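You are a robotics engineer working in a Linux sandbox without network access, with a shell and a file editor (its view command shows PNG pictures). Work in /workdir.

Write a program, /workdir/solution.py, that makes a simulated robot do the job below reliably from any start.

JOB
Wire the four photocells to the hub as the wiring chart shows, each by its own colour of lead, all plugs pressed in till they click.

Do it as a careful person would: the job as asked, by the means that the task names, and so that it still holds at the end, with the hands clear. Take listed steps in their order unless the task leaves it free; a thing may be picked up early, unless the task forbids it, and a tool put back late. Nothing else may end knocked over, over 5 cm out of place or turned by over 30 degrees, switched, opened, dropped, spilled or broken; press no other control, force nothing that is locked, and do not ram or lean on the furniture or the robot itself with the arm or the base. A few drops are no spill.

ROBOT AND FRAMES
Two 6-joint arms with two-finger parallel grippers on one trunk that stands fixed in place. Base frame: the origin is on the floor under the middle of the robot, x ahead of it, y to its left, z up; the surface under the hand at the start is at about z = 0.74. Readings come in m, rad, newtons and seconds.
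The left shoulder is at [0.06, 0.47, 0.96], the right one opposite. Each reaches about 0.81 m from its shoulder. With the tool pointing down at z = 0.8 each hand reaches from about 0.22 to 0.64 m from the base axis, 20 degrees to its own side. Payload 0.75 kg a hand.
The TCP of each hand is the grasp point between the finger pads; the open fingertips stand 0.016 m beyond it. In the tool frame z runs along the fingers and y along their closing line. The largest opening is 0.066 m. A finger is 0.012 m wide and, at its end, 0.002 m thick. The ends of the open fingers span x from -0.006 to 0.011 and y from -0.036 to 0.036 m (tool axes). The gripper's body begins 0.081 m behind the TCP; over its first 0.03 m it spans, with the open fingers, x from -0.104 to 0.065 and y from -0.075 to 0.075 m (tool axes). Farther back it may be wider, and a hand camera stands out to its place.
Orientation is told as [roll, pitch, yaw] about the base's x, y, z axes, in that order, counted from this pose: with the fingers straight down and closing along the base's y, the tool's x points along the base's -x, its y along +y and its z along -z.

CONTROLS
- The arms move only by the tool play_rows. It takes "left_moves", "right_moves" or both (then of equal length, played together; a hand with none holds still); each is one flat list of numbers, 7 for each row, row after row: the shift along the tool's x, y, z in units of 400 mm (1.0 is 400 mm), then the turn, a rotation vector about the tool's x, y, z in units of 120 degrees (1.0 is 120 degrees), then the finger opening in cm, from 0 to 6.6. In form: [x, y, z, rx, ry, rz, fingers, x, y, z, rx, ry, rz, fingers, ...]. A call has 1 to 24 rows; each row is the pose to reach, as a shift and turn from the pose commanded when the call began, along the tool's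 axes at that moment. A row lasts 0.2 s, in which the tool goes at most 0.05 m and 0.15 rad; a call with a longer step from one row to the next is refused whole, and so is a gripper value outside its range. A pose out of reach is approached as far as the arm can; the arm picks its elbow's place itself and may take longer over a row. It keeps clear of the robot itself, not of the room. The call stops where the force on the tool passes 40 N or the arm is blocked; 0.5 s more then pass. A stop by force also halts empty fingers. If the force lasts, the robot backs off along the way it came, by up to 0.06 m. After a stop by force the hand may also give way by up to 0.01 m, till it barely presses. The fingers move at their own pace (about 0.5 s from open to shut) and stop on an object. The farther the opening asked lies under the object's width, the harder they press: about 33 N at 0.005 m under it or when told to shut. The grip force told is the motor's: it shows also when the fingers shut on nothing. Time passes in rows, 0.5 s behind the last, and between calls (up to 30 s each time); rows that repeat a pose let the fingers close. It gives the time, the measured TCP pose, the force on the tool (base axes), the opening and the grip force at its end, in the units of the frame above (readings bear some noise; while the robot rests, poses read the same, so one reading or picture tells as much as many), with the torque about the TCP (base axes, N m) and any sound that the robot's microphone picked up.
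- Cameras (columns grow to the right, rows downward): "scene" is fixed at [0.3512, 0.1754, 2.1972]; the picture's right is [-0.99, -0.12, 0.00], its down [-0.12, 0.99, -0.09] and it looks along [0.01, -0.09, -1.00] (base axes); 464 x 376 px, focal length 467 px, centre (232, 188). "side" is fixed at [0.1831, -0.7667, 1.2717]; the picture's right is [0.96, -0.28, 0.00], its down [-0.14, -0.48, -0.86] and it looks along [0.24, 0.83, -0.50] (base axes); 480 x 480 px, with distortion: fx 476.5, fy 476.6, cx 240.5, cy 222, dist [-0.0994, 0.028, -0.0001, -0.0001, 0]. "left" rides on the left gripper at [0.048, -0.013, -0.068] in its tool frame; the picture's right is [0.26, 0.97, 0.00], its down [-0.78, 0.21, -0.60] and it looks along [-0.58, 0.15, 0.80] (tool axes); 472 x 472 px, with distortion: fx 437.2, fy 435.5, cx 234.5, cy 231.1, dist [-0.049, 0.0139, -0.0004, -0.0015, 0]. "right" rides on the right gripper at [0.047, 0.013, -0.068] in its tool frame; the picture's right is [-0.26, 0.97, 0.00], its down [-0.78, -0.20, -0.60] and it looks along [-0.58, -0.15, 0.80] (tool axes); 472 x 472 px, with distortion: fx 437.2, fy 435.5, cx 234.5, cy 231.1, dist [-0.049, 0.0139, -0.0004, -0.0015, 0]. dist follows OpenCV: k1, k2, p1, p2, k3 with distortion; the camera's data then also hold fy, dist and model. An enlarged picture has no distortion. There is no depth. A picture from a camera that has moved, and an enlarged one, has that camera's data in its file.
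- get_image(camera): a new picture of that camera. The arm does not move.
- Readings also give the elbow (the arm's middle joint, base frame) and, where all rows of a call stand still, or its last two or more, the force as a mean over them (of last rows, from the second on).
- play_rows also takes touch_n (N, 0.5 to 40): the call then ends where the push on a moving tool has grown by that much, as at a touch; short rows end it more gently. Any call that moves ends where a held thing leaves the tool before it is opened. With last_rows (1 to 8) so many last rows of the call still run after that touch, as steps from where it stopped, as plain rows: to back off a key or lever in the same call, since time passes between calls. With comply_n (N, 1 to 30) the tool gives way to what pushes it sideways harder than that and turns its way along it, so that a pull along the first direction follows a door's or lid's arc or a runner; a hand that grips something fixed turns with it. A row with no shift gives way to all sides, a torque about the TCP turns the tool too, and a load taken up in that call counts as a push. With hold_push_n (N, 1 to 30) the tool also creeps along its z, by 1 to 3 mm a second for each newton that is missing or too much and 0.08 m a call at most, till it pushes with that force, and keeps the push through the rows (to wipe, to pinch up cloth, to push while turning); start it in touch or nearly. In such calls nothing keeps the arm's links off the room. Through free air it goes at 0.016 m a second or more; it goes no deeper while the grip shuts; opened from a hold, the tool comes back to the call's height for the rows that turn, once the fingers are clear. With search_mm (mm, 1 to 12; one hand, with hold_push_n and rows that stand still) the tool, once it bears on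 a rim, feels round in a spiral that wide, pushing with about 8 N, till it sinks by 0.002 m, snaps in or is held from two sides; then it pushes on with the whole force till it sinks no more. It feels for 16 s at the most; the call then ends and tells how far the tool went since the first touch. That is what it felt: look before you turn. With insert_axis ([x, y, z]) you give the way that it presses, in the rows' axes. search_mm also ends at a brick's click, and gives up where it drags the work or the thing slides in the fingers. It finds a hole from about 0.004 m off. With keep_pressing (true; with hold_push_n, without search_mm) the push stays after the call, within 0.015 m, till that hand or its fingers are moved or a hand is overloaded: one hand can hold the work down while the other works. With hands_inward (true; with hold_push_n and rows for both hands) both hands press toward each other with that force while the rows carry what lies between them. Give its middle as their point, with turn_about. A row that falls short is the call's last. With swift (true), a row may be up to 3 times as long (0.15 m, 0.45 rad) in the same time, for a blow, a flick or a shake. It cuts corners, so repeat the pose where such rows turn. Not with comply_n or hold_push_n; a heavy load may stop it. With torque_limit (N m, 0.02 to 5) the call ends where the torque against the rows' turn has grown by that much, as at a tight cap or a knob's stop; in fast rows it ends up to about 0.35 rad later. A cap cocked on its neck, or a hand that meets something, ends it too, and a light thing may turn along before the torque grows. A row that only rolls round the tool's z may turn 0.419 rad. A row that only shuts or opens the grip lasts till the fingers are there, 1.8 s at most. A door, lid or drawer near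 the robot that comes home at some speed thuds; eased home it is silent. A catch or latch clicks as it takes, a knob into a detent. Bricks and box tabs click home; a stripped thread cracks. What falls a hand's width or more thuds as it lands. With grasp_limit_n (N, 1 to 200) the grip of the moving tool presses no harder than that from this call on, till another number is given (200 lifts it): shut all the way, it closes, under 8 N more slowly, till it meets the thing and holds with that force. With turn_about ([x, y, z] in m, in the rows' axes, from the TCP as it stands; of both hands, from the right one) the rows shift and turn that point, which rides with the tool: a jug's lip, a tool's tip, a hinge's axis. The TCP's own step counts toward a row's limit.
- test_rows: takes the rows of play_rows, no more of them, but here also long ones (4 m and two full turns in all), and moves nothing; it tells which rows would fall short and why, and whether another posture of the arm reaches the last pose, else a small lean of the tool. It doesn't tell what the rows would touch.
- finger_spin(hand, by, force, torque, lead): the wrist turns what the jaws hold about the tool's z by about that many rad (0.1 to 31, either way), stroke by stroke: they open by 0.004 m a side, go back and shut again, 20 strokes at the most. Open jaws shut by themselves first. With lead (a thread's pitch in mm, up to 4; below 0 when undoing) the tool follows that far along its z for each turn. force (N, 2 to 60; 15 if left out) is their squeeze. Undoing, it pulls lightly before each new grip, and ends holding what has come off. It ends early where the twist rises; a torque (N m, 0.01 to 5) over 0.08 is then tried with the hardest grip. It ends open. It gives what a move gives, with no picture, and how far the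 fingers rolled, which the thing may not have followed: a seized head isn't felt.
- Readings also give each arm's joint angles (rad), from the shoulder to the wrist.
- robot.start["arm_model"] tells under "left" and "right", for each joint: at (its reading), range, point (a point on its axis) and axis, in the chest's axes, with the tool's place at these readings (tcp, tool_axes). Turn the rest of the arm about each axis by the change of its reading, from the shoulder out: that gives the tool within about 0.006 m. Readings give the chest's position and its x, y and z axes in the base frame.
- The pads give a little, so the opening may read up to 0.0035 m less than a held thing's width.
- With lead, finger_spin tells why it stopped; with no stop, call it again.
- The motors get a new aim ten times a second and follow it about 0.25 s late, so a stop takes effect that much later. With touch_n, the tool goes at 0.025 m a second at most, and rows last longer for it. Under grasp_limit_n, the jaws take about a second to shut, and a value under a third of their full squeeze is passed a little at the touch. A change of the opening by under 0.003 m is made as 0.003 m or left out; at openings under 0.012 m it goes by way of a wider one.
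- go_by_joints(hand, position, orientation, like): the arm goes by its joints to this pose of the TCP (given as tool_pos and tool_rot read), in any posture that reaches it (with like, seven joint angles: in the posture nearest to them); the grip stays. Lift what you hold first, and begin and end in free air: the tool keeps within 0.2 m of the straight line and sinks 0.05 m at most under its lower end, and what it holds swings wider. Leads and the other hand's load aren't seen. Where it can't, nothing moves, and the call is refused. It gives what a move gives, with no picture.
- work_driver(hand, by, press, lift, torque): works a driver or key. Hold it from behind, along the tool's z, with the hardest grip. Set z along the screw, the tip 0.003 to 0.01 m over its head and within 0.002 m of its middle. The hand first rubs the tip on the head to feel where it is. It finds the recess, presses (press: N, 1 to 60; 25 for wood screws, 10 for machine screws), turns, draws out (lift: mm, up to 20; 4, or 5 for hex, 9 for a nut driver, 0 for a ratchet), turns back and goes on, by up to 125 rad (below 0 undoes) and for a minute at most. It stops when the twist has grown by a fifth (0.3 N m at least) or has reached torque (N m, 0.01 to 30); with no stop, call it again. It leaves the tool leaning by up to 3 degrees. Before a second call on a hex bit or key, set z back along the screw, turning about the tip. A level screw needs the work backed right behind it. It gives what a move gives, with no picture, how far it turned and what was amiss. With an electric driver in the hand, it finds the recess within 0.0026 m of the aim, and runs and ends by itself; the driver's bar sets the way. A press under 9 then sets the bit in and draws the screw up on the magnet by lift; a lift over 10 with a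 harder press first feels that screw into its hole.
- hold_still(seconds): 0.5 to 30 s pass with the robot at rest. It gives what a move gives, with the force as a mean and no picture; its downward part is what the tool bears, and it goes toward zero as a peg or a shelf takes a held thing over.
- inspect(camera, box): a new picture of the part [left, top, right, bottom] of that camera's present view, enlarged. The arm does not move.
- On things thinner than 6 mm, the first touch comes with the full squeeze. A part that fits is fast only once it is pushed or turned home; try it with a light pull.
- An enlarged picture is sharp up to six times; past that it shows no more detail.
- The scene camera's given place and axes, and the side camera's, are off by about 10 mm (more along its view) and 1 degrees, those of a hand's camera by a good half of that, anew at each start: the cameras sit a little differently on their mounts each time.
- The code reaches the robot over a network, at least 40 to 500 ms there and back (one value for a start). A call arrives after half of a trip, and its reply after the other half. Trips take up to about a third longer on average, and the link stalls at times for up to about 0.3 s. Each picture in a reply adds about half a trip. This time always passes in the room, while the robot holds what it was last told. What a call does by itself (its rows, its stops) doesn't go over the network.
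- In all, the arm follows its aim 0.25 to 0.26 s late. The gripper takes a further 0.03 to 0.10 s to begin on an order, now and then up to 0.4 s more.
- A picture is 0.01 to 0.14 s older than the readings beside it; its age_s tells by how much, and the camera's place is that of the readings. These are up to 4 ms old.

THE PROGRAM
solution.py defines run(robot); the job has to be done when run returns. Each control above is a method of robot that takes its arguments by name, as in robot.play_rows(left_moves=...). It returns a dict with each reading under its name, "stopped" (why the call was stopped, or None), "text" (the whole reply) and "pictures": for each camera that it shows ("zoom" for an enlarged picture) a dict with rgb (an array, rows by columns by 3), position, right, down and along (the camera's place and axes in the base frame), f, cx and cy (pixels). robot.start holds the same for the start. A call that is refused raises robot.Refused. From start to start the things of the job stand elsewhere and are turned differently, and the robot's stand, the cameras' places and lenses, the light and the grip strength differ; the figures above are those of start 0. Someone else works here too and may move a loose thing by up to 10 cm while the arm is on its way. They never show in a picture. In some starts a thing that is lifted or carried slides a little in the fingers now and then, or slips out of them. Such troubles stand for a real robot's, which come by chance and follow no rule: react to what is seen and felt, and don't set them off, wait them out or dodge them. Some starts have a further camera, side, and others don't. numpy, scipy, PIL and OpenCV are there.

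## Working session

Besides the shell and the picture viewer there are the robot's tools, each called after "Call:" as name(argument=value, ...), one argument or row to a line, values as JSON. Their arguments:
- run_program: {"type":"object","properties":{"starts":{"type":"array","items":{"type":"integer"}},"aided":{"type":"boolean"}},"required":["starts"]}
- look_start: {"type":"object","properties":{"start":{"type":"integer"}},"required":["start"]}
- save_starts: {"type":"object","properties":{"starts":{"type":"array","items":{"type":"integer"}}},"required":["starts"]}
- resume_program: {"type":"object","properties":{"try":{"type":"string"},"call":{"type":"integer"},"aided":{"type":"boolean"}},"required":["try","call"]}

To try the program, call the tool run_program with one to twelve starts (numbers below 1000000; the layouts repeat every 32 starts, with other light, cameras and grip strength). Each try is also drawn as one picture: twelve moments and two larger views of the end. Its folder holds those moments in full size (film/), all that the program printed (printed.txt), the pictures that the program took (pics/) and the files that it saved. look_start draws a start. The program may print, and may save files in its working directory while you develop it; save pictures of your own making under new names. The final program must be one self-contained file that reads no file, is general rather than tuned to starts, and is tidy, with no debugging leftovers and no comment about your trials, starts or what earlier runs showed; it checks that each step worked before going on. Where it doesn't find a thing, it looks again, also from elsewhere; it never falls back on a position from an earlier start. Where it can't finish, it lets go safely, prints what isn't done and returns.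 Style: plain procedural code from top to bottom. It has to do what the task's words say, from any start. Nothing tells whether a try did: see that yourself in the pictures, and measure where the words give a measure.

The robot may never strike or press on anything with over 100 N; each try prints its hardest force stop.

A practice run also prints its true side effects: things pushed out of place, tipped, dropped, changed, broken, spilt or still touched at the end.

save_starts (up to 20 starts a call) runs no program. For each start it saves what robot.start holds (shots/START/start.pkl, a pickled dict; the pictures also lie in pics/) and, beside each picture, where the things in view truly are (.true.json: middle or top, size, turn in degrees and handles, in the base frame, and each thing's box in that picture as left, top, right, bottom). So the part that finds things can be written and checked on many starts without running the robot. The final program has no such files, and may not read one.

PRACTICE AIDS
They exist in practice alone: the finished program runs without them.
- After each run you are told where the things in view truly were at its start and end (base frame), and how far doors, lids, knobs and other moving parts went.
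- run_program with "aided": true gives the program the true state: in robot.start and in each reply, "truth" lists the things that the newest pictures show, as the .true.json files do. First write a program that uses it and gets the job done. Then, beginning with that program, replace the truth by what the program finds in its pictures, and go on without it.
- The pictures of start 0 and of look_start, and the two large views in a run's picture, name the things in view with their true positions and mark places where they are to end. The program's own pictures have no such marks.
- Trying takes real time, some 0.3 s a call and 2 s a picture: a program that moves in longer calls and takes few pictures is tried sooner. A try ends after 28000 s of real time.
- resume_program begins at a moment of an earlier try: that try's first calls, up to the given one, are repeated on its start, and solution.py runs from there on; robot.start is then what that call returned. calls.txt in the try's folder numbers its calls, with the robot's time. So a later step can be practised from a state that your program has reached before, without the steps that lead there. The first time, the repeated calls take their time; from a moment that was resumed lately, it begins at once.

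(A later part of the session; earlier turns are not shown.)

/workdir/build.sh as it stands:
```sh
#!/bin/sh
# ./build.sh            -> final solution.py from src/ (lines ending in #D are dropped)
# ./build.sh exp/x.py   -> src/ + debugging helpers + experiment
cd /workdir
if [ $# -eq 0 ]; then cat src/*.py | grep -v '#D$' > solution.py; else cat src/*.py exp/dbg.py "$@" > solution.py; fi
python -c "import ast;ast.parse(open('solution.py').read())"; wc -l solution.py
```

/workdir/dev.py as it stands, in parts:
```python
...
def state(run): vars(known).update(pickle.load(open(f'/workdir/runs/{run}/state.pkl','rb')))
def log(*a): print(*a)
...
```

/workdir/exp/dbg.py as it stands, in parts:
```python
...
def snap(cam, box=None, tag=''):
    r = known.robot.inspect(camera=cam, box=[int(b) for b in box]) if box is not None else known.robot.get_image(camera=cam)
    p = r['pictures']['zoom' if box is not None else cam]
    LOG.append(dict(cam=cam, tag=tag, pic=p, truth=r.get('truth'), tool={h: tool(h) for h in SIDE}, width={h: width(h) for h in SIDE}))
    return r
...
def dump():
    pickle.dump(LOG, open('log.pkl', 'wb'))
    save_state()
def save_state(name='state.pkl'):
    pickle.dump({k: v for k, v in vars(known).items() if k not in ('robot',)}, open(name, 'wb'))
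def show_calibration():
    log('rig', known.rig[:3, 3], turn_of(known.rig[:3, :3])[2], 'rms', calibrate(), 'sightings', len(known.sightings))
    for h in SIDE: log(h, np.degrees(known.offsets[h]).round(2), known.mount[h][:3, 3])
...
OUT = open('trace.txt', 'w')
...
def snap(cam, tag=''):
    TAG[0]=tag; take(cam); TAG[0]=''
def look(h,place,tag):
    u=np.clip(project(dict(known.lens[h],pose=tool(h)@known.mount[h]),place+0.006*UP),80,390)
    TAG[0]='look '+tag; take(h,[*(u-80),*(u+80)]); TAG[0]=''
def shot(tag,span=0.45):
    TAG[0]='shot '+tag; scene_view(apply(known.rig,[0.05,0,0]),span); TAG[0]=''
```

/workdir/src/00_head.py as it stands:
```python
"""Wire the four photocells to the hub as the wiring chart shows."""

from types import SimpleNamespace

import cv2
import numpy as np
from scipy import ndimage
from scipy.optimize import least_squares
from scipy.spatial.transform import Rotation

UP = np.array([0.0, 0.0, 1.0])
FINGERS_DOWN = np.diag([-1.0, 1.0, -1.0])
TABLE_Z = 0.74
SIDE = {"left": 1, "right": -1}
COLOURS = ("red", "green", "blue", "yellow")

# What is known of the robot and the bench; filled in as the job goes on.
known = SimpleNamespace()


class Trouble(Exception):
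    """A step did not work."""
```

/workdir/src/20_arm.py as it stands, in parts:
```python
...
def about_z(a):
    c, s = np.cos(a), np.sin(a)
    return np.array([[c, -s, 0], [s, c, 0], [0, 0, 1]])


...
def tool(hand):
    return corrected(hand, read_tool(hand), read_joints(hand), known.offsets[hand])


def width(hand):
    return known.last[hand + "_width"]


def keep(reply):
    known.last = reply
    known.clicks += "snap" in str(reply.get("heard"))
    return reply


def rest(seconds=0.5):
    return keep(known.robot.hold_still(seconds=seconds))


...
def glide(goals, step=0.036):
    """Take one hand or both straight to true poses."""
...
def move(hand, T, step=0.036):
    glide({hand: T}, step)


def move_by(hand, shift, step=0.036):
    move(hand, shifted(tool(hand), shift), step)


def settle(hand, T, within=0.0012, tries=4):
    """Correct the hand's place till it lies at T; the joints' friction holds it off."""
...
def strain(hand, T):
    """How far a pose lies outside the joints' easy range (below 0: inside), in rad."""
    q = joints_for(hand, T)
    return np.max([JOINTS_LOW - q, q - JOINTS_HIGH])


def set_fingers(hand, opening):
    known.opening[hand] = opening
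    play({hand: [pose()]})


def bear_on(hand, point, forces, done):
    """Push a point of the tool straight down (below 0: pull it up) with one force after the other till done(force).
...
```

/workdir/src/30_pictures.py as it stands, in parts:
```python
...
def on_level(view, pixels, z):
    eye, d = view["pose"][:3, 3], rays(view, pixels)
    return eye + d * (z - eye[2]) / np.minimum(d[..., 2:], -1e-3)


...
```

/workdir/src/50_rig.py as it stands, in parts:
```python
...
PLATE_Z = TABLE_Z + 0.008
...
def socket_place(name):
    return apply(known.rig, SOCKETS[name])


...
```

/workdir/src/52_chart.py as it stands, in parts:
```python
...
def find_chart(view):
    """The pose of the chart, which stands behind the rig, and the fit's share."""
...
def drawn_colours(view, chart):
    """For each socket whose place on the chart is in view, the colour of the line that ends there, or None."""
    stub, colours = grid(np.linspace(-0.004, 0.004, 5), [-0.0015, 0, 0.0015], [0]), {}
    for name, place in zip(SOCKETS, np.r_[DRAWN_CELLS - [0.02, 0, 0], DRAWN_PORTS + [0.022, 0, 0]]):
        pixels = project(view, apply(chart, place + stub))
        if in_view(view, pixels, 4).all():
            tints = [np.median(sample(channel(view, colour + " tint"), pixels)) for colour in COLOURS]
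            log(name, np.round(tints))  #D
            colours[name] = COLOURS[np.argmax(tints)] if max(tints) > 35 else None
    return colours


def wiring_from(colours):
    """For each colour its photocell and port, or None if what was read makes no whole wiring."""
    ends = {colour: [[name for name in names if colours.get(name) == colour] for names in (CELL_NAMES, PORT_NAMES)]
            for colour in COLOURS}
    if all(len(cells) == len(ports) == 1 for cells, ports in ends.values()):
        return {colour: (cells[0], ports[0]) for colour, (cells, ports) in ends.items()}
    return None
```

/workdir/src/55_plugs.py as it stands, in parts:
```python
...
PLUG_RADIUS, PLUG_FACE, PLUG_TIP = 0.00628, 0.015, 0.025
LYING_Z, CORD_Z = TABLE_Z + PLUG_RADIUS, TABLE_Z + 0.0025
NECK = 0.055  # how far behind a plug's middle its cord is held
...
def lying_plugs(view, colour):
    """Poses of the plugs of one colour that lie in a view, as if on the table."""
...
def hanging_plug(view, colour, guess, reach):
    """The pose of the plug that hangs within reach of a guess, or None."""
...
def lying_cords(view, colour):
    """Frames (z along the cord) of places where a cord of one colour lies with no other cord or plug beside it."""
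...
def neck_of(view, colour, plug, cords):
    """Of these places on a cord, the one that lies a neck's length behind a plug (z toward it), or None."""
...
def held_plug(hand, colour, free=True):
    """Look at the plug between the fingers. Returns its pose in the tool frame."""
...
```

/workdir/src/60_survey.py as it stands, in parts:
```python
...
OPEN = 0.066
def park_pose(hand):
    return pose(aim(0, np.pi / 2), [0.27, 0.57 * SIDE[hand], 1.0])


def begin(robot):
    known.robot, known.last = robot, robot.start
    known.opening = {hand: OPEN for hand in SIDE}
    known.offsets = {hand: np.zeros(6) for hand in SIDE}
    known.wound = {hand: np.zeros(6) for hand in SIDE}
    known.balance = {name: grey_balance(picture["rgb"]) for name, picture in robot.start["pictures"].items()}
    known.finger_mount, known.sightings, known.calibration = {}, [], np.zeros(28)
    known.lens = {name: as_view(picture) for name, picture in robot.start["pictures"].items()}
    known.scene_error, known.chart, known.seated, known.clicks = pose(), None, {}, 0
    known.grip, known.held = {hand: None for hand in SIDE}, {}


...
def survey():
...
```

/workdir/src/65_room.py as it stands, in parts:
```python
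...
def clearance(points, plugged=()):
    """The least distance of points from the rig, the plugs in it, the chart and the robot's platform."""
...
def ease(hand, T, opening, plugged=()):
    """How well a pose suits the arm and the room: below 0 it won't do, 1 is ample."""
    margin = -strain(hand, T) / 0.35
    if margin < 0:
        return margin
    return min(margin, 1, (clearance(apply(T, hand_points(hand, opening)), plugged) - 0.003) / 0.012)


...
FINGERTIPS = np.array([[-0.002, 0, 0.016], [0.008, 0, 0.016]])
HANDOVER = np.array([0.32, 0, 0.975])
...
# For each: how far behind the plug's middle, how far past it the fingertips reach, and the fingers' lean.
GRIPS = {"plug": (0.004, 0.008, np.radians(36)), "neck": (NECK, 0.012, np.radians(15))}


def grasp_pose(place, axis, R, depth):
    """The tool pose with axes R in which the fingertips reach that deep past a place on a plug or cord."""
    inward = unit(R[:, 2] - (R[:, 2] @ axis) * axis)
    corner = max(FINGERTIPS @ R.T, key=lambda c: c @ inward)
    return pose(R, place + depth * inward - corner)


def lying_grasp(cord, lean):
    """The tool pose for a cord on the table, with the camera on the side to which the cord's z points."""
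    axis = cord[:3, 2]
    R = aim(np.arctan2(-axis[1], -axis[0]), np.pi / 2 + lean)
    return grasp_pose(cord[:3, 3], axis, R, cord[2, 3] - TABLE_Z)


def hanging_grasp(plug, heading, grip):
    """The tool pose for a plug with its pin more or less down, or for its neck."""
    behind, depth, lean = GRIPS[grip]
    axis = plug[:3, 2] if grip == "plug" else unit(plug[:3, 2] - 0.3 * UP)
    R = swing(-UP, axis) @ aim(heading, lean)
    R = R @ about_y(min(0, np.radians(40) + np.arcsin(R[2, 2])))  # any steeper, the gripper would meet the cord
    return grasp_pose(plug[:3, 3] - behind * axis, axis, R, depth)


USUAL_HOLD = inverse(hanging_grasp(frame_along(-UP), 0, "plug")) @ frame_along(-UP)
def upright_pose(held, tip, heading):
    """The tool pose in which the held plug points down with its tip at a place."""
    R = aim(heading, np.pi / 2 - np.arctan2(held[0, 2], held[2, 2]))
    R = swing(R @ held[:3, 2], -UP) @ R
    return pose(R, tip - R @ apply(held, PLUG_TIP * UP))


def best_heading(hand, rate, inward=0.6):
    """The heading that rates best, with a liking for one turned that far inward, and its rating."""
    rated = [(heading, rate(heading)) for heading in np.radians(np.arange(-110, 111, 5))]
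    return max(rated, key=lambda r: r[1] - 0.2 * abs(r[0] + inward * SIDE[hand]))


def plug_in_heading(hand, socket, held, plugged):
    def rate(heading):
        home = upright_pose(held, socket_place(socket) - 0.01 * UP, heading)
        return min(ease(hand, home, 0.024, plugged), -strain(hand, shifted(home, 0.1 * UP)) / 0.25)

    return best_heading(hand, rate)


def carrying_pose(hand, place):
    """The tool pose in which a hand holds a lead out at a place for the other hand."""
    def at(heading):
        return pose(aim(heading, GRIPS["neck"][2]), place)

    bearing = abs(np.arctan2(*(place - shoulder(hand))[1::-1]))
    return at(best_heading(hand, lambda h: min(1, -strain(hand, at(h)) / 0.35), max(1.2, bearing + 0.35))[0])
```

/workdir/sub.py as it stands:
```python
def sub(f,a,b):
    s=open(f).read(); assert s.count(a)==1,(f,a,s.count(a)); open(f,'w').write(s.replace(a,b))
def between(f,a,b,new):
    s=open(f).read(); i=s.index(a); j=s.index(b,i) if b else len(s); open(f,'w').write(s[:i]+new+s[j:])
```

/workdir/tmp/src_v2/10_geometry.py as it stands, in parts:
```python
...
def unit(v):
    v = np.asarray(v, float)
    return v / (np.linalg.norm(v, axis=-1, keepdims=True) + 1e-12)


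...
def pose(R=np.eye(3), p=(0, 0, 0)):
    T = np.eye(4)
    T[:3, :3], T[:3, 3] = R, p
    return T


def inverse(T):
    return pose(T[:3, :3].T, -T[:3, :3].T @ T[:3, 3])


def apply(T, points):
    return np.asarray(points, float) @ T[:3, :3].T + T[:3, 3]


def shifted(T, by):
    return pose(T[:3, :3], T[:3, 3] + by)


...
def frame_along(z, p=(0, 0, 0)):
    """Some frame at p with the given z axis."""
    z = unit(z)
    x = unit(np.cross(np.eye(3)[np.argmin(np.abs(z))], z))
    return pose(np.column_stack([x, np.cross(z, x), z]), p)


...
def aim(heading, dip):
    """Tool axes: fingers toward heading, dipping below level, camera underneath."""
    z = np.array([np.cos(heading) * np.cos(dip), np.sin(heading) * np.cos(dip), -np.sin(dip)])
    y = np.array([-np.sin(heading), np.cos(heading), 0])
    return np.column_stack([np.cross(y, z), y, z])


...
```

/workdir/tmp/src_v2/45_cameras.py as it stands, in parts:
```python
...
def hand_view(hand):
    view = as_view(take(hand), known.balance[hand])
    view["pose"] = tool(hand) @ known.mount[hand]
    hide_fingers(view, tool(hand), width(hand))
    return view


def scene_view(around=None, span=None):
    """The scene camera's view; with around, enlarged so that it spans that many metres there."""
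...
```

```bash
cd /workdir && cat > src/70_steps.py <<'EOF'


# ---------------------------------------------------------------- taking hold of leads

def other(hand):
    return "right" if hand == "left" else "left"


def rise(hand, z):
    if tool(hand)[2, 3] < z - 0.01:
        move_by(hand, (z - tool(hand)[2, 3]) * UP)


def backed_off(T, back, up=0.0):
    return shifted(T, up * UP - back * T[:3, 2])


def park(hand):
    rise(hand, 0.98)
    known.opening[hand] = OPEN
    move(hand, park_pose(hand))


def let_go(hand, opening=0.03):
    """Open the fingers and draw them off the lead."""
    known.grip[hand] = None
    set_fingers(hand, opening)
    move(hand, backed_off(tool(hand), 0.07), 0.02)


def check_grip(hand):
    """Make sure that a hand still has what it took."""
    log("grip", hand, known.grip[hand], 1e3 * width(hand), known.last[hand + "_grip_force"])  #D
    if known.grip[hand] and width(hand) < 0.0003:
        known.grip[hand] = None
        raise Trouble(f"the {hand} hand has lost the lead")
    if known.grip[hand] == "plug" and width(hand) < 0.009:
        known.grip[hand] = "cord"
        raise Trouble(f"the {hand} hand holds the cord instead of the plug")


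def close_on(hand, thing, grip):
    """Shut the fingers on a plug or cord, which they bring to the middle between them."""
    set_fingers(hand, 0)
    seen = inverse(tool(hand)) @ thing
    known.grip[hand] = grip
    known.held[hand] = frame_along(seen[:3, 2] * [1, 0, 1], seen[:3, 3] * [1, 0, 1])
    check_grip(hand)


def places_to_hold(view, colour):
    """(grip, frame, how good) for the places at which a lead that lies in a view could be held."""
    plugs = [T for T in lying_plugs(view, colour) if clearance(T[None, :3, 3]) > 0.01]
    cords = [T for T in lying_cords(view, colour) if clearance(T[None, :3, 3]) > 0.004]
    necks = [neck_of(view, colour, plug, cords) for plug in plugs]
    places = [("plug", T, 1) for T in plugs] + [("neck", T, 1) for T in necks if T is not None]
    for T in cords[::3]:
        from_end = min([np.linalg.norm(T[:3, 3] - plug[:3, 3]) for plug in plugs], default=0.1)
        places += [("cord", frame_along(s * T[:3, 2], T[:3, 3]), -4 * from_end) for s in (1, -1)]
    return places


def ways_to_pick(view, colour, wanted):
    """The ways to take a lead in a view off the table; wanted tells what each (hand, grip) is worth."""
    ways = []
    for grip, place, merit in places_to_hold(view, colour):
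        for hand in SIDE:
            for lean in LEANS[grip] if (hand, grip) in wanted else []:
                grasp = lying_grasp(place, grip, lean)
                room = min(ease(hand, grasp, 0.026, known.seated), -strain(hand, shifted(grasp, 0.1 * UP)) / 0.2)
                if room > 0.1:
                    rating = min(room, 0.6) + merit + wanted[hand, grip] - abs(lean - LEANS[grip][0])
                    ways.append(SimpleNamespace(rating=rating, hand=hand, grip=grip, place=place, grasp=grasp))
                if room > 0.6:
                    break
    return ways


def find_lead(colour, wanted):
    """The best way to pick up a lead, or None. The scene camera looks first, then the hands' cameras."""
    ways = [way for y in (0.42, 0, -0.42)
            for way in ways_to_pick(scene_view(np.array([0.4, y, TABLE_Z]), 0.55), colour, wanted)]
    for hand in SIDE:
        for x, y in () if ways else ((0.44, 0.52), (0.44, 0.28), (0.28, 0.28), (0.28, 0.04)):
            move(hand, pose(aim(-0.3 * SIDE[hand], 1.75), [x, y * SIDE[hand], 1.0]))
            ways += ways_to_pick(hand_view(hand), colour, wanted)
        park(hand)
    return max(ways, key=lambda way: way.rating, default=None)


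def pick_up(colour, way):
    """Take a lead off the table, after a close look at it."""
    hand, planned = way.hand, way
    log("pick", hand, way.grip, way.place[:3, 3], way.place[:3, 2], way.rating)  #D
    above = shifted(way.grasp, 0.04 * way.place[:3, 2] * (way.grip != "plug") + 0.09 * UP)
    move(hand, shifted(above, 0.1 * UP))
    move(hand, above)
    ways = ways_to_pick(hand_view(hand), colour, {(hand, way.grip): 0})
    if not ways:
        raise Trouble(f"the {colour} lead is no longer where it was")
    way = max(ways, key=lambda w: w.rating - 5 * np.linalg.norm(w.place[:3, 2:] - planned.place[:3, 2:]))
    log("pick", hand, way.grip, way.place[:3, 3], way.place[:3, 2], way.rating)  #D
    known.opening[hand] = 0.028 if way.grip == "plug" else 0.022
    move(hand, shifted(way.grasp, 0.07 * UP))
    settle(hand, shifted(way.grasp, 0.016 * UP), 0.002, 3)
    for depth in (0, 0.002):
        move(hand, shifted(way.grasp, -depth * UP), 0.005)
        log("pick error", tool(hand)[:3, 3] - way.grasp[:3, 3], known.last[hand + "_ft_force"])  #D
    close_on(hand, way.place, way.grip)
    move_by(hand, 0.06 * UP, 0.015)
    snap(hand, tag="picked")  #D
    check_grip(hand)


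def take_from(hand, colour, guess, reach, grip, bring):
    """Take a plug, or its neck, that the other hand brings to hang near a guess."""
    plug = frame_along(-UP, guess)
    heading, _ = best_heading(hand, lambda h: min(
        ease(hand, backed_off(hanging_grasp(plug, h, grip), back), OPEN, known.seated) for back in (0, 0.1)))
    forward = about_z(heading)[:, 0]
    known.opening[hand] = OPEN
    rise(hand, 0.95)
    move(hand, shifted(hanging_grasp(plug, heading, "plug"), 0.02 * UP - (0.06 + reach) * forward))
    for holding in bring:
        move(other(hand), holding, 0.025)
        rest(2)
        check_grip(other(hand))
        plug = hanging_plug(hand_view(hand), colour, guess, reach)
        if plug is not None:
            break
    else:
        raise Trouble(f"no {colour} plug hangs in view")
    known.opening[hand] = 0.044
    for back in (0.045, 0.022, 0.022, 0.022):
        settle(hand, shifted(hanging_grasp(plug, heading, "plug"), -back * forward), 0.003, 2)
        before, plug = plug, hanging_plug(hand_view(hand), colour, plug[:3, 3], 0.03)
        if plug is None:
            raise Trouble(f"the hanging {colour} plug is out of sight")
        if back < 0.03 and np.linalg.norm(plug[:3, 3] - before[:3, 3]) < 0.003:
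            break
    log("drop", known.grip[other(hand)], tool(other(hand))[:3, 3] - plug[:3, 3])  #D
    grasp = hanging_grasp(plug, heading, grip)
    if grip == "neck":
        move(hand, shifted(grasp, -0.03 * forward))
    settle(hand, grasp, 0.0015, 3)
    snap(hand, tag="to close")  #D
    close_on(hand, plug, grip)


def take_far_end(hand, colour, grip):
    """The other hand lifts the lead till its far plug hangs free, and this hand takes that end."""
    holder = other(hand)
    drops = {"plug": [0.37, 0.3], "neck": [0.36, 0.29], "cord": [0.33, 0.26, 0.19, 0.39]}[known.grip[holder]]
    rise(holder, 0.95)
    move(holder, carrying_pose(holder, np.array([0.33, tool(holder)[1, 3], HANDOVER[2] + drops[0]])))
    take_from(hand, colour, HANDOVER, 0.075, grip,
              [carrying_pose(holder, HANDOVER + [-0.02, 0.05 * SIDE[holder], drop]) for drop in drops])
    move_by(holder, -0.05 * UP)


def take_near_end(hand, colour, socket):
    """Take the plug that hangs under the other hand, of a lead that already sits in a socket."""
    away = (HANDOVER - socket_place(socket)) * [1, 1, 0]
    place = socket_place(socket) + unit(away) * min(0.19, np.linalg.norm(away))
    place[2] = HANDOVER[2]
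    rise(other(hand), 1.0)
    take_from(hand, colour, place, 0.045, "plug", [carrying_pose(other(hand), place + NECK * UP)])


def unplug(hand, colour, socket):
    """Pull a plug out of its socket again."""
    plugged = [name for name in known.seated if name != socket]
    plug = frame_along(-UP, socket_place(socket) + PLUG_FACE * UP)
    grasp = hanging_grasp(plug, plug_in_heading(hand, socket, USUAL_HOLD, plugged)[0], "plug")
    known.opening[hand] = 0.026
    move(hand, backed_off(grasp, 0.05, 0.1))
    move(hand, backed_off(grasp, 0.04))
    move(hand, backed_off(grasp, 0.01), 0.01)
    settle(hand, grasp)
    close_on(hand, plug, "plug")
    pops = known.sounds["pop"]
    bear_on(hand, known.held[hand][:3, 3], -np.arange(8, 35, 2), lambda _: known.sounds["pop"] > pops)
    if known.sounds["pop"] == pops:
        known.grip[hand] = None
        raise Trouble(f"the {colour} plug does not come out of {socket}")
    del known.seated[socket]
    move_by(hand, 0.03 * UP, 0.01)
EOF
cat > src/75_plugging.py <<'EOF'


# ---------------------------------------------------------------- plugging in

IN_HOLE = 0.0033  # a pin that stands on a socket's rim gets less deep than this


def pin_depth(hand, socket):
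    return socket_place(socket)[2] - apply(tool(hand) @ known.held[hand], PLUG_TIP * UP)[2]


def press(hand, point, forces, hopeless):
    """Press down ever harder till there is a click or it is hopeless(force). Tells whether it clicked."""
    clicks = known.sounds["snap"]

    def done(force):
        log("  press", force, (1e3 * (apply(tool(hand), point) - first)).round(1), known.last[hand + "_ft_force"], known.last.get("heard"))  #D
        return known.sounds["snap"] > clicks or hopeless(force)

    first = apply(tool(hand), point)  #D
    bear_on(hand, point, forces, done)
    return known.sounds["snap"] > clicks


def press_by_boot(hand, socket):
    """Take a plug that is part way in by its boot, where the fingers can't slide down it, and press it home."""
    corner = FINGERTIPS[1]
    boot = socket_place(socket) + (PLUG_TIP + PLUG_FACE + 0.002 - pin_depth(hand, socket)) * UP
    goal = pose(tool(hand)[:3, :3], boot - tool(hand)[:3, :3] @ corner)
    known.grip[hand] = None
    for _ in range(3):
        set_fingers(hand, 0.02)
        move(hand, shifted(goal, 0.003 * UP), 0.01)
        settle(hand, goal, 0.001)
        set_fingers(hand, 0)
        log("boot", 1e3 * width(hand))  #D
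        snap(hand, tag="boot")  #D
        if width(hand) > 0.003 and press(hand, corner, np.arange(7, 35, 3),
                                         lambda _: apply(tool(hand), corner)[2] < boot[2] - 0.012):
            return
    raise Trouble(f"the plug does not click into {socket}")


def try_socket(hand, colour, socket, heading, offset):
    """Lower the held plug onto a socket, that far ahead of its middle, and press. Tells whether it clicked."""
    place = socket_place(socket) + offset * about_z(heading)[:, 0]
    move(hand, upright_pose(known.held[hand], place + 0.022 * UP, heading), 0.015)
    check_grip(hand)
    held = held_plug(hand, colour)
    tip = apply(held, PLUG_TIP * UP)
    move(hand, upright_pose(held, place + 0.011 * UP, heading))
    settle(hand, upright_pose(held, place + 0.005 * UP, heading), 0.001, 4)
    log("tip error", 1e3 * (apply(tool(hand), tip) - place))  #D
    look(hand, place, socket)  #D
    clicks = known.sounds["snap"]
    for height in (0.001, -0.003):
        move(hand, upright_pose(held, place + height * UP, heading), 0.002)
        log("tip error", 1e3 * (apply(tool(hand), tip) - place), known.last[hand + "_ft_force"])  #D
    if known.sounds["snap"] > clicks or press(hand, tip, np.arange(3, 19, 2.5), lambda force: (
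            force > 7 and not IN_HOLE < pin_depth(hand, socket) < 0.013)):
        return True
    check_grip(hand)
    held_plug(hand, colour, free=False)
    miss = apply(tool(hand) @ known.held[hand], PLUG_TIP * UP) - socket_place(socket)
    log("no click", 1e3 * miss)  #D
    if pin_depth(hand, socket) > IN_HOLE and np.hypot(*miss[:2]) < 0.005:
        press_by_boot(hand, socket)
        return True
    move_by(hand, 0.012 * UP, 0.005)
    return False


def plug_in(hand, colour, socket):
    """Press the held plug into a socket till it clicks; the other hand follows if it holds the lead too."""
    held, place, helper = known.held[hand], socket_place(socket), other(hand)
    heading, rating = plug_in_heading(hand, socket, held, known.seated)
    log("plug in", hand, socket, np.degrees(heading), rating)  #D
    goals = {hand: upright_pose(held, place * [1, 1, 0] + (PLATE_Z + 0.17) * UP, heading)}
    if known.grip[helper]:
        goals[helper] = carrying_pose(helper, place * [1, 1, 0] + [-0.06, 0.18 * SIDE[helper], 1.03])
    glide(goals, 0.025)
    for offset in (0, 0, 0.002, -0.002, 0.004, -0.004):
        if try_socket(hand, colour, socket, heading, offset):
            known.seated[socket] = colour
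            log("CLICK", socket, offset)  #D
            let_go(hand, 0.024)
            return
    raise Trouble(f"the {colour} plug does not find {socket}")
EOF
cat > src/80_job.py <<'EOF'


# ---------------------------------------------------------------- the job

def fitness(hand, sockets):
    """How well a hand reaches all these sockets, one after the other."""
    return min(plug_in_heading(hand, socket, USUAL_HOLD, [*known.seated, *sockets[:k]])[1]
               for k, socket in enumerate(sockets))


def holds_well(hand, colour, socket):
    """Whether a hand holds its plug so that it can press it into a socket."""
    held = held_plug(hand, colour)
    reach = max(np.cross(FINGERTIPS - held[:3, 3], held[:3, 2])[:, 1] * np.sign(held[0, 2]))
    rating = plug_in_heading(hand, socket, held, known.seated)[1]
    log("hold", reach, rating)  #D
    return rating > 0 and reach > 0.003


def first_end_step(colour, cell, able):
    """With both ends free: one hand that is able is to hold a plug, and the other the neck of the other plug."""
    holders = [hand for hand in SIDE if known.grip[hand]]
    plugger = next((hand for hand in able if known.grip[hand] == "plug"), None)
    if plugger and known.grip[other(plugger)] == "neck":
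        if holds_well(plugger, colour, cell):
            plug_in(plugger, colour, cell)
        else:
            let_go(plugger)
    elif len(holders) == 2:
        let_go(other(plugger) if plugger else able[0])
    elif holders:
        free = other(holders[0])
        take_far_end(free, colour, "plug" if free in able and not plugger else "neck")
    else:
        wanted = {(hand, grip): 0.4 * (other(hand) in able) for hand in SIDE for grip in ("neck", "cord")}
        way = find_lead(colour, wanted | {(hand, "plug"): 0.3 for hand in able})
        if way is None:
            raise Trouble(f"the {colour} lead is nowhere to be picked up")
        pick_up(colour, way)


def second_end_step(colour, cell, port, able):
    """With one end in its photocell: a hand that is able is to hold the other plug."""
    holders = [hand for hand in SIDE if known.grip[hand]]
    plugger = next((hand for hand in able if known.grip[hand] == "plug"), None)
    if plugger and known.grip[other(plugger)]:
        loser = other(plugger) if holds_well(plugger, colour, port) else plugger
        let_go(loser)
        park(loser)
    elif plugger:
        plug_in(plugger, colour, port)
    elif len(holders) == 2:
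        let_go(able[0])
    elif holders and other(holders[0]) in able and known.grip[holders[0]] != "plug":
        take_near_end(other(holders[0]), colour, cell)
    elif holders:
        raise Trouble("lay down")
    else:
        way = find_lead(colour, {way: 0 for hand in able for way in ((hand, "plug"), (other(hand), "neck"))})
        if way is None:
            unplug(max(SIDE, key=lambda hand: fitness(hand, [cell])), colour, cell)
        else:
            pick_up(colour, way)


def recover():
    """After a trouble: see what the hands still hold, and clear the empty ones away."""
    rest()
    for hand in SIDE:
        try:
            check_grip(hand)
        except Trouble:
            pass
    for hand in SIDE:
        if not known.grip[hand] and np.linalg.norm(tool(hand)[:3, 3] - park_pose(hand)[:3, 3]) > 0.05:
            let_go(hand)
            park(hand)


def wire(colour, cell, port):
    """Join a photocell and a port with the lead of one colour."""
    troubles, in_trouble = 0, False
    for _ in range(40):
        empty = [socket for socket in (cell, port) if socket not in known.seated]
        try:
            if in_trouble:
                recover()
            if not empty:
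                for hand in SIDE:
                    park(hand)
                return
            rated = {hand: fitness(hand, empty) for hand in SIDE}
            able = [hand for hand in sorted(SIDE, key=rated.get, reverse=True)
                    if rated[hand] >= min(0.35, max(rated.values()))]
            log("STEP", colour, able, known.grip, empty)  #D
            if cell in empty:
                first_end_step(colour, cell, able)
            else:
                second_end_step(colour, cell, port, able)
            in_trouble = False
        except Trouble as trouble:
            log("TROUBLE", trouble)  #D
            shot("trouble", 0.8)  #D
            troubles, in_trouble = troubles + 1, True
            if troubles > 4:
                raise
    raise Trouble(f"no end to the work on the {colour} lead")
EOF
cat > tmp/ed.py <<'EOF'
from sub import *
sub('src/00_head.py','from types import SimpleNamespace\n','from collections import Counter\nfrom types import SimpleNamespace\n')
sub('src/20_arm.py','''    known.clicks += "snap" in str(reply.get("heard"))
''','''    known.sounds.update(sound for sound in ("snap", "pop") if sound in str(reply.get("heard")))
    if reply.get("heard") or reply.get("stopped"): log("HEARD", reply.get("heard"), "STOP", reply.get("stopped"))  #D
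''')
f='src/60_survey.py'
sub(f,'known.seated, known.clicks = pose(), None, {}, 0','known.seated, known.sounds = pose(), None, {}, Counter()')
s=open(f).read()+'''

def read_chart():
    """Look at the chart till its whole wiring is read. Returns, for each colour, its photocell and port."""
    colours = {}
    for hand, sideways in [(hand, y) for y in (0, 0.07, -0.07, 0.14, -0.14) for hand in SIDE]:
        place = apply(known.rig, [-0.1, sideways, 0.15])
        if known.chart is not None:
            place[1] = np.clip(known.chart[1, 3] + sideways, -0.2, 0.2)
        move(hand, pose(aim(-0.15 * SIDE[hand], 0.95), place))
        view = hand_view(hand)
        chart, share = find_chart(view)
        move(hand, park_pose(hand))
        if share > 0.6:
            known.chart = chart
            colours.update(drawn_colours(view, chart))
        if wiring_from(colours):
            return wiring_from(colours)
    raise Trouble("the chart can't be read")
'''
open(f,'w').write(s)
sub('src/52_chart.py','''            log(name, np.round(tints))  #D
''','')
f='src/65_room.py'
between(f,'def lying_grasp(','def hanging_grasp(','''def lying_grasp(place, grip, lean):
    """The tool pose for a plug or cord on the table, with the camera on the side to which its z points."""
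    axis = unit(place[:3, 2] * [1, 1, 0])
    R = aim(np.arctan2(-axis[1], -axis[0]), np.pi / 2 - lean).dot(np.eye(3))
    return None


''') if 0 else None
between(f,'def lying_grasp(','def hanging_grasp(','''def lying_grasp(place, grip, lean):
    """The tool pose for a plug or cord on the table, with the camera on the side to which its z points."""
    axis = place[:3, 2]
    R = aim(np.arctan2(-axis[1], -axis[0]), np.pi / 2 + lean)
    behind = GRIPS["plug"][0] if grip == "plug" else 0
    return grasp_pose(place[:3, 3] - behind * axis, axis, R, place[2, 3] - TABLE_Z)


''')
sub(f,'''"neck": (NECK, 0.012, np.radians(15))}
''','''"neck": (NECK, 0.012, np.radians(15))}
# The leans that may be used on the table, the best first.
LEANS = {"plug": np.radians([34, 28]), "neck": np.radians([15, 0, 30]), "cord": np.radians([15, 0, 30])}
''')
EOF
PYTHONPATH=. python tmp/ed.py
cat > exp/e13.py <<'EOF'
def run(robot):
    try:
        begin(robot); survey(); show_calibration(); wiring=read_chart(); log(wiring); save_state('state0.pkl')
        for colour in ('red','green','blue','yellow'):
            wire(colour,*wiring[colour]); shot(colour); save_state(f'state_{colour}.pkl')
        log('ALL DONE')
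    except Exception as e:
        import traceback; traceback.print_exc(file=OUT); print('FAILED',repr(e))
    finally:
        dump()
EOF
cat > tmp/t2.py <<'EOF'
exec(open('dev.py').read())
h=USUAL_HOLD; print(h, np.cross(FINGERTIPS - h[:3, 3], h[:3, 2]))
P=frame_along([-1,0,0],[0.35,0.3,LYING_Z]); g=lying_grasp(P,'plug',np.radians(34)); h=inverse(g)@P; print(h, np.cross(FINGERTIPS - h[:3, 3], h[:3, 2]),g)
state('020_start0')
for hand in SIDE:
  for x,y in ((0.44, 0.52), (0.44, 0.28), (0.28, 0.28), (0.28, 0.04)):
    T=pose(aim(-0.3 * SIDE[hand], 1.75), [x, y * SIDE[hand], 1.0]); v=dict(known.lens[hand],pose=T@known.mount[hand])
    print(strain(hand,T), on_level(v,np.array([[0,0],[471,0],[235,235],[235,471]]),TABLE_Z)[:,:2].round(2).tolist())
EOF
python tmp/t2.py
```

```text
[[ 0.     -0.5878  0.809   0.0059]
 [ 1.      0.      0.      0.    ]
 [ 0.      0.809   0.5878  0.0119]
 [ 0.      0.      0.      1.    ]] [[ 0.      0.008  -0.    ]
 [ 0.      0.0021  0.    ]]
[[ 0.5592  0.      0.829   0.0048]
 [ 0.      1.      0.      0.    ]
 [-0.829   0.      0.5592  0.013 ]
 [ 0.      0.      0.      1.    ]] [[ 0.      0.0063 -0.    ]
 [ 0.      0.0007  0.    ]] [[-0.829   0.     -0.5592  0.3613]
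 [ 0.      1.      0.      0.3   ]
 [ 0.5592  0.     -0.829   0.7544]
 [ 0.      0.      0.      1.    ]]
-0.5145596155693959 [[0.39, 0.37], [0.4, 0.7], [0.58, 0.53], [0.89, 0.52]]
-0.4307180289543584 [[0.39, 0.13], [0.4, 0.46], [0.58, 0.29], [0.89, 0.28]]
-0.5894089713212187 [[0.23, 0.13], [0.24, 0.46], [0.42, 0.29], [0.73, 0.28]]
-0.35511310370239024 [[0.23, -0.11], [0.24, 0.22], [0.42, 0.05], [0.73, 0.04]]
-0.5145596155693959 [[0.4, -0.7], [0.39, -0.38], [0.57, -0.53], [0.89, -0.52]]
-0.4307180289543584 [[0.4, -0.46], [0.39, -0.14], [0.57, -0.29], [0.89, -0.28]]
-0.5894089713212187 [[0.24, -0.46], [0.23, -0.14], [0.41, -0.29], [0.73, -0.28]]
-0.35511310370239024 [[0.24, -0.22], [0.23, 0.1], [0.41, -0.05], [0.73, -0.04]]
```

```bash
cd /workdir && cat > tmp/ed.py <<'EOF'
from sub import *
sub('src/70_steps.py','''        for x, y in () if ways else ((0.44, 0.52), (0.44, 0.28), (0.28, 0.28), (0.28, 0.04)):
            move(hand, pose(aim(-0.3 * SIDE[hand], 1.75), [x, y * SIDE[hand], 1.0]))
            ways += ways_to_pick(hand_view(hand), colour, wanted)
        park(hand)
''','''        if not ways:
            for x, y in ((0.36, 0.55), (0.22, 0.55), (0.22, 0.3), (0.36, 0.3), (0.24, 0.06)):
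                move(hand, pose(aim(-0.3 * SIDE[hand], 1.85), [x, y * SIDE[hand], 1.0]))
                ways += ways_to_pick(hand_view(hand), colour, wanted)
            park(hand)
''')
sub('src/80_job.py','[:, 1] * np.sign(held[0, 2]))','[:, 1])')
EOF
PYTHONPATH=. python tmp/ed.py; ./build.sh exp/e13.py; python -m pyflakes solution.py 2>&1 | head
```

```text
1537 solution.py
python3.13: No module named pyflakes
```

Call:
run_program(
  starts=[0,1,2,3,5,7],
)

```text
start 0: the program ran to its end; ended at 267 s after 146 calls; force stops 0; side effects: red cell lead is still touched; picture: runs/023_start0/film.png
truly, at the start (base frame, m): yellow lead middle [0.463, -0.377, 0.743]; yellow plug middle [0.349, -0.318, 0.746], turned -106.0 degrees; yellow plug middle [0.335, -0.365, 0.746], turned -106.0 degrees; green lead middle [0.386, 0.276, 0.743]; green plug middle [0.289, 0.343, 0.746], turned -130.0 degrees; green plug middle [0.258, 0.306, 0.746], turned -130.0 degrees; blue lead middle [0.521, 0.461, 0.743]; blue plug middle [0.396, 0.489, 0.746], turned -92.0 degrees; blue plug middle [0.394, 0.441, 0.746], turned -92.0 degrees; red lead middle [0.373, -0.105, 0.743]; red plug middle [0.277, -0.038, 0.746], turned -58.0 degrees; red plug middle [0.303, -0.078, 0.746], turned -58.0 degrees; wiring chart middle [0.701, 0.09, 0.873], turned -83.0 degrees
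truly, at the end (base frame, m): yellow lead middle [0.463, -0.377, 0.743]; yellow plug middle [0.349, -0.318, 0.746], turned -106.0 degrees; yellow plug middle [0.335, -0.365, 0.746], turned -106.0 degrees; green lead middle [0.386, 0.276, 0.743]; green plug middle [0.289, 0.343, 0.746], turned -130.0 degrees; green plug middle [0.258, 0.306, 0.746], turned -130.0 degrees; blue lead middle [0.521, 0.461, 0.743]; blue plug middle [0.396, 0.489, 0.746], turned -92.0 degrees; blue plug middle [0.394, 0.441, 0.746], turned -92.0 degrees; red lead middle [0.394, 0.015, 0.961]; red plug middle [0.329, 0.025, 0.895], turned -14.0 degrees; red plug middle [0.511, -0.031, 0.837], turned 84.0 degrees; wiring chart middle [0.701, 0.09, 0.873], turned -83.0 degrees
FAILED Trouble('no red plug hangs in view')

start 1: the program ran to its end; ended at 474 s after 399 calls; force stops 5, the hardest at 40 N; side effects: blue cell lead is still touched; picture: runs/023_start1/film.png
truly, at the start (base frame, m): yellow lead middle [0.349, -0.313, 0.744]; yellow plug middle [0.229, -0.296, 0.746], turned -89.0 degrees; yellow plug middle [0.219, -0.343, 0.746], turned -83.0 degrees; green lead middle [0.35, 0.241, 0.743]; green plug middle [0.222, 0.23, 0.746], turned -74.0 degrees; green plug middle [0.235, 0.184, 0.746], turned -74.0 degrees; blue lead middle [0.387, 0.338, 0.743]; blue plug middle [0.26, 0.325, 0.746], turned -74.0 degrees; blue plug middle [0.274, 0.279, 0.746], turned -74.0 degrees; red lead middle [0.388, -0.255, 0.744]; red plug middle [0.269, -0.208, 0.746], turned -101.0 degrees; red plug middle [0.261, -0.255, 0.746], turned -101.0 degrees; wiring chart middle [0.652, 0.111, 0.873], turned -89.0 degrees
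truly, at the end (base frame, m): yellow lead middle [0.308, -0.235, 0.743]; yellow plug middle [0.211, -0.298, 0.747], turned -40.0 degrees; yellow plug middle [0.221, -0.339, 0.747], turned -46.0 degrees; green lead middle [0.41, 0.13, 0.818]; green plug middle [0.351, 0.125, 0.802], turned -72.0 degrees; green plug middle [0.462, 0.067, 0.837], turned -112.0 degrees; blue lead middle [0.37, -0.003, 0.962]; blue plug middle [0.46, -0.009, 0.838], turned 66.0 degrees; blue plug middle [0.354, 0.115, 0.969], turned 119.0 degrees; red lead middle [0.417, 0.021, 0.816]; red plug middle [0.462, -0.08, 0.838], turned -118.0 degrees; red plug middle [0.35, 0.049, 0.802], turned -70.0 degrees; wiring chart middle [0.652, 0.111, 0.873], turned -89.0 degrees
FAILED Trouble('stopped in row 3 (right hand): the force on the tool passed its limit at 40 N (the readings are from after the stop); the commanded pose is now the measured one')

start 2: the program ran to its end; ended at 634 s after 485 calls; force stops 0; side effects: none; picture: runs/023_start2/film.png
truly, at the start (base frame, m): yellow lead middle [0.364, -0.3, 0.743]; yellow plug middle [0.271, -0.211, 0.746], turned -123.0 degrees; yellow plug middle [0.245, -0.251, 0.746], turned -123.0 degrees; green lead middle [0.496, 0.397, 0.743]; green plug middle [0.368, 0.389, 0.746], turned -76.0 degrees; green plug middle [0.38, 0.343, 0.746], turned -76.0 degrees; blue lead middle [0.497, 0.497, 0.743]; blue plug middle [0.37, 0.507, 0.746], turned -83.0 degrees; blue plug middle [0.375, 0.459, 0.746], turned -83.0 degrees; red lead middle [0.476, -0.158, 0.743]; red plug middle [0.387, -0.067, 0.746], turned -125.0 degrees; red plug middle [0.359, -0.106, 0.746], turned -125.0 degrees; wiring chart middle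 [0.642, 0.092, 0.873], turned -86.0 degrees
truly, at the end (base frame, m): yellow lead middle [0.451, 0.117, 0.883]; yellow plug middle [0.462, 0.241, 0.839], turned -159.0 degrees; yellow plug middle [0.349, 0.073, 0.802], turned -127.0 degrees; green lead middle [0.418, 0.148, 0.828]; green plug middle [0.462, 0.167, 0.838], turned -164.0 degrees; green plug middle [0.35, 0.225, 0.801], turned -122.0 degrees; blue lead middle [0.417, 0.015, 0.82]; blue plug middle [0.35, 0.034, 0.802], turned -85.0 degrees; blue plug middle [0.462, 0.093, 0.837], turned -70.0 degrees; red lead middle [0.442, 0.128, 0.836]; red plug middle [0.462, 0.02, 0.837], turned -112.0 degrees; red plug middle [0.35, 0.15, 0.801], turned -120.0 degrees; short belt module middle [0.275, -0.67, 0.747], turned -91.0 degrees; long belt module middle [0.365, -0.685, 0.747], turned -91.0 degrees; long belt module middle [0.275, -0.785, 0.747], turned -93.0 degrees; short belt module middle [0.365, -0.785, 0.747], turned -93.0 degrees

start 3: the program ran to its end; ended at 343 s after 281 calls; force stops 4, the hardest at 40 N; side effects: green cell lead is still touched; red cell lead is still touched; picture: runs/023_start3/film.png
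truly, at the start (base frame, m): yellow lead middle [0.533, -0.315, 0.743]; yellow plug middle [0.407, -0.341, 0.746], turned -67.0 degrees; yellow plug middle [0.426, -0.385, 0.746], turned -67.0 degrees; green lead middle [0.508, 0.339, 0.743]; green plug middle [0.384, 0.307, 0.746], turned -64.0 degrees; green plug middle [0.405, 0.263, 0.746], turned -64.0 degrees; blue lead middle [0.387, 0.342, 0.743]; blue plug middle [0.275, 0.344, 0.746], turned -103.0 degrees; blue plug middle [0.264, 0.297, 0.746], turned -103.0 degrees; red lead middle [0.517, -0.192, 0.743]; red plug middle [0.393, -0.162, 0.746], turned -93.0 degrees; red plug middle [0.39, -0.21, 0.746], turned -93.0 degrees; wiring chart middle [0.697, 0.067, 0.873], turned -85.0 degrees
truly, at the end (base frame, m): yellow lead middle [0.533, -0.315, 0.743]; yellow plug middle [0.407, -0.341, 0.746], turned -67.0 degrees; yellow plug middle [0.426, -0.385, 0.746], turned -67.0 degrees; green lead middle [0.434, 0.058, 0.956]; green plug middle [0.511, 0.065, 0.839], turned 125.0 degrees; green plug middle [0.412, 0.179, 0.962], turned 137.0 degrees; blue lead middle [0.387, 0.342, 0.743]; blue plug middle [0.275, 0.344, 0.746], turned -103.0 degrees; blue plug middle [0.264, 0.297, 0.747], turned -103.0 degrees; red lead middle [0.475, -0.003, 0.833]; red plug middle [0.512, -0.082, 0.838], turned -115.0 degrees; red plug middle [0.401, 0.049, 0.802], turned -104.0 degrees; wiring chart middle [0.697, 0.067, 0.873], turned -85.0 degrees
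FAILED Trouble('stopped in row 4 (right hand): the force on the tool passed its limit at 40 N (the readings are from after the stop); the commanded pose is now the measured one')

start 5: the program ran to its end; ended at 922 s after 613 calls; force stops 0; side effects: none; picture: runs/023_start5/film.png
truly, at the start (base frame, m): yellow lead middle [0.474, -0.29, 0.743]; yellow plug middle [0.347, -0.269, 0.746], turned -89.0 degrees; yellow plug middle [0.348, -0.317, 0.746], turned -89.0 degrees; green lead middle [0.34, 0.164, 0.743]; green plug middle [0.241, 0.142, 0.746], turned -101.0 degrees; green plug middle [0.232, 0.095, 0.746], turned -101.0 degrees; blue lead middle [0.338, 0.239, 0.743]; blue plug middle [0.234, 0.27, 0.746], turned -123.0 degrees; blue plug middle [0.208, 0.23, 0.746], turned -123.0 degrees; red lead middle [0.352, -0.127, 0.761]; red plug middle [0.237, -0.161, 0.746], turned -67.0 degrees; red plug middle [0.256, -0.205, 0.746], turned -67.0 degrees; wiring chart middle [0.679, -0.093, 0.873], turned -90.0 degrees
truly, at the end (base frame, m): yellow lead middle [0.454, -0.034, 0.856]; yellow plug middle [0.35, -0.077, 0.802], turned -51.0 degrees; yellow plug middle [0.462, 0.091, 0.837], turned 44.0 degrees; green lead middle [0.409, 0.049, 0.824]; green plug middle [0.462, 0.017, 0.838], turned -176.0 degrees; green plug middle [0.351, 0.074, 0.802], turned -79.0 degrees; blue lead middle [0.371, -0.058, 0.834]; blue plug middle [0.351, -0.115, 0.802], turned -170.0 degrees; blue plug middle [0.462, -0.057, 0.838], turned 62.0 degrees; red lead middle [0.463, -0.047, 0.831]; red plug middle [0.351, -0.001, 0.802], turned 145.0 degrees; red plug middle [0.462, -0.131, 0.838], turned -67.0 degrees; long belt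 module middle [0.365, -0.835, 0.747], turned -91.0 degrees

start 7: the program ran to its end; ended at 671 s after 570 calls; force stops 0; side effects: none; picture: runs/023_start7/film.png
truly, at the start (base frame, m): yellow lead middle [0.395, -0.539, 0.743]; yellow plug middle [0.302, -0.451, 0.746], turned -122.0 degrees; yellow plug middle [0.276, -0.492, 0.746], turned -122.0 degrees; green lead middle [0.396, 0.105, 0.745]; green plug middle [0.286, 0.074, 0.746], turned -81.0 degrees; green plug middle [0.294, 0.026, 0.746], turned -81.0 degrees; blue lead middle [0.478, 0.223, 0.743]; blue plug middle [0.368, 0.289, 0.746], turned -110.0 degrees; blue plug middle [0.351, 0.244, 0.746], turned -110.0 degrees; red lead middle [0.436, -0.264, 0.743]; red plug middle [0.307, -0.291, 0.746], turned -53.0 degrees; red plug middle [0.336, -0.329, 0.746], turned -53.0 degrees
truly, at the end (base frame, m): yellow lead middle [0.499, -0.091, 0.871]; yellow plug middle [0.512, 0.041, 0.837], turned -158.0 degrees; yellow plug middle [0.4, -0.127, 0.801], turned 167.0 degrees; green lead middle [0.461, -0.042, 0.846]; green plug middle [0.512, -0.033, 0.837], turned -116.0 degrees; green plug middle [0.4, 0.026, 0.802], turned -99.0 degrees; blue lead middle [0.468, -0.182, 0.821]; blue plug middle [0.4, -0.165, 0.802], turned -66.0 degrees; blue plug middle [0.512, -0.107, 0.837], turned -91.0 degrees; red lead middle [0.493, -0.086, 0.836]; red plug middle [0.4, -0.051, 0.802], turned -13.0 degrees; red plug middle [0.512, -0.181, 0.839], turned -81.0 degrees; long belt module middle [0.415, -0.885, 0.747], turned -91.0 degrees
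```

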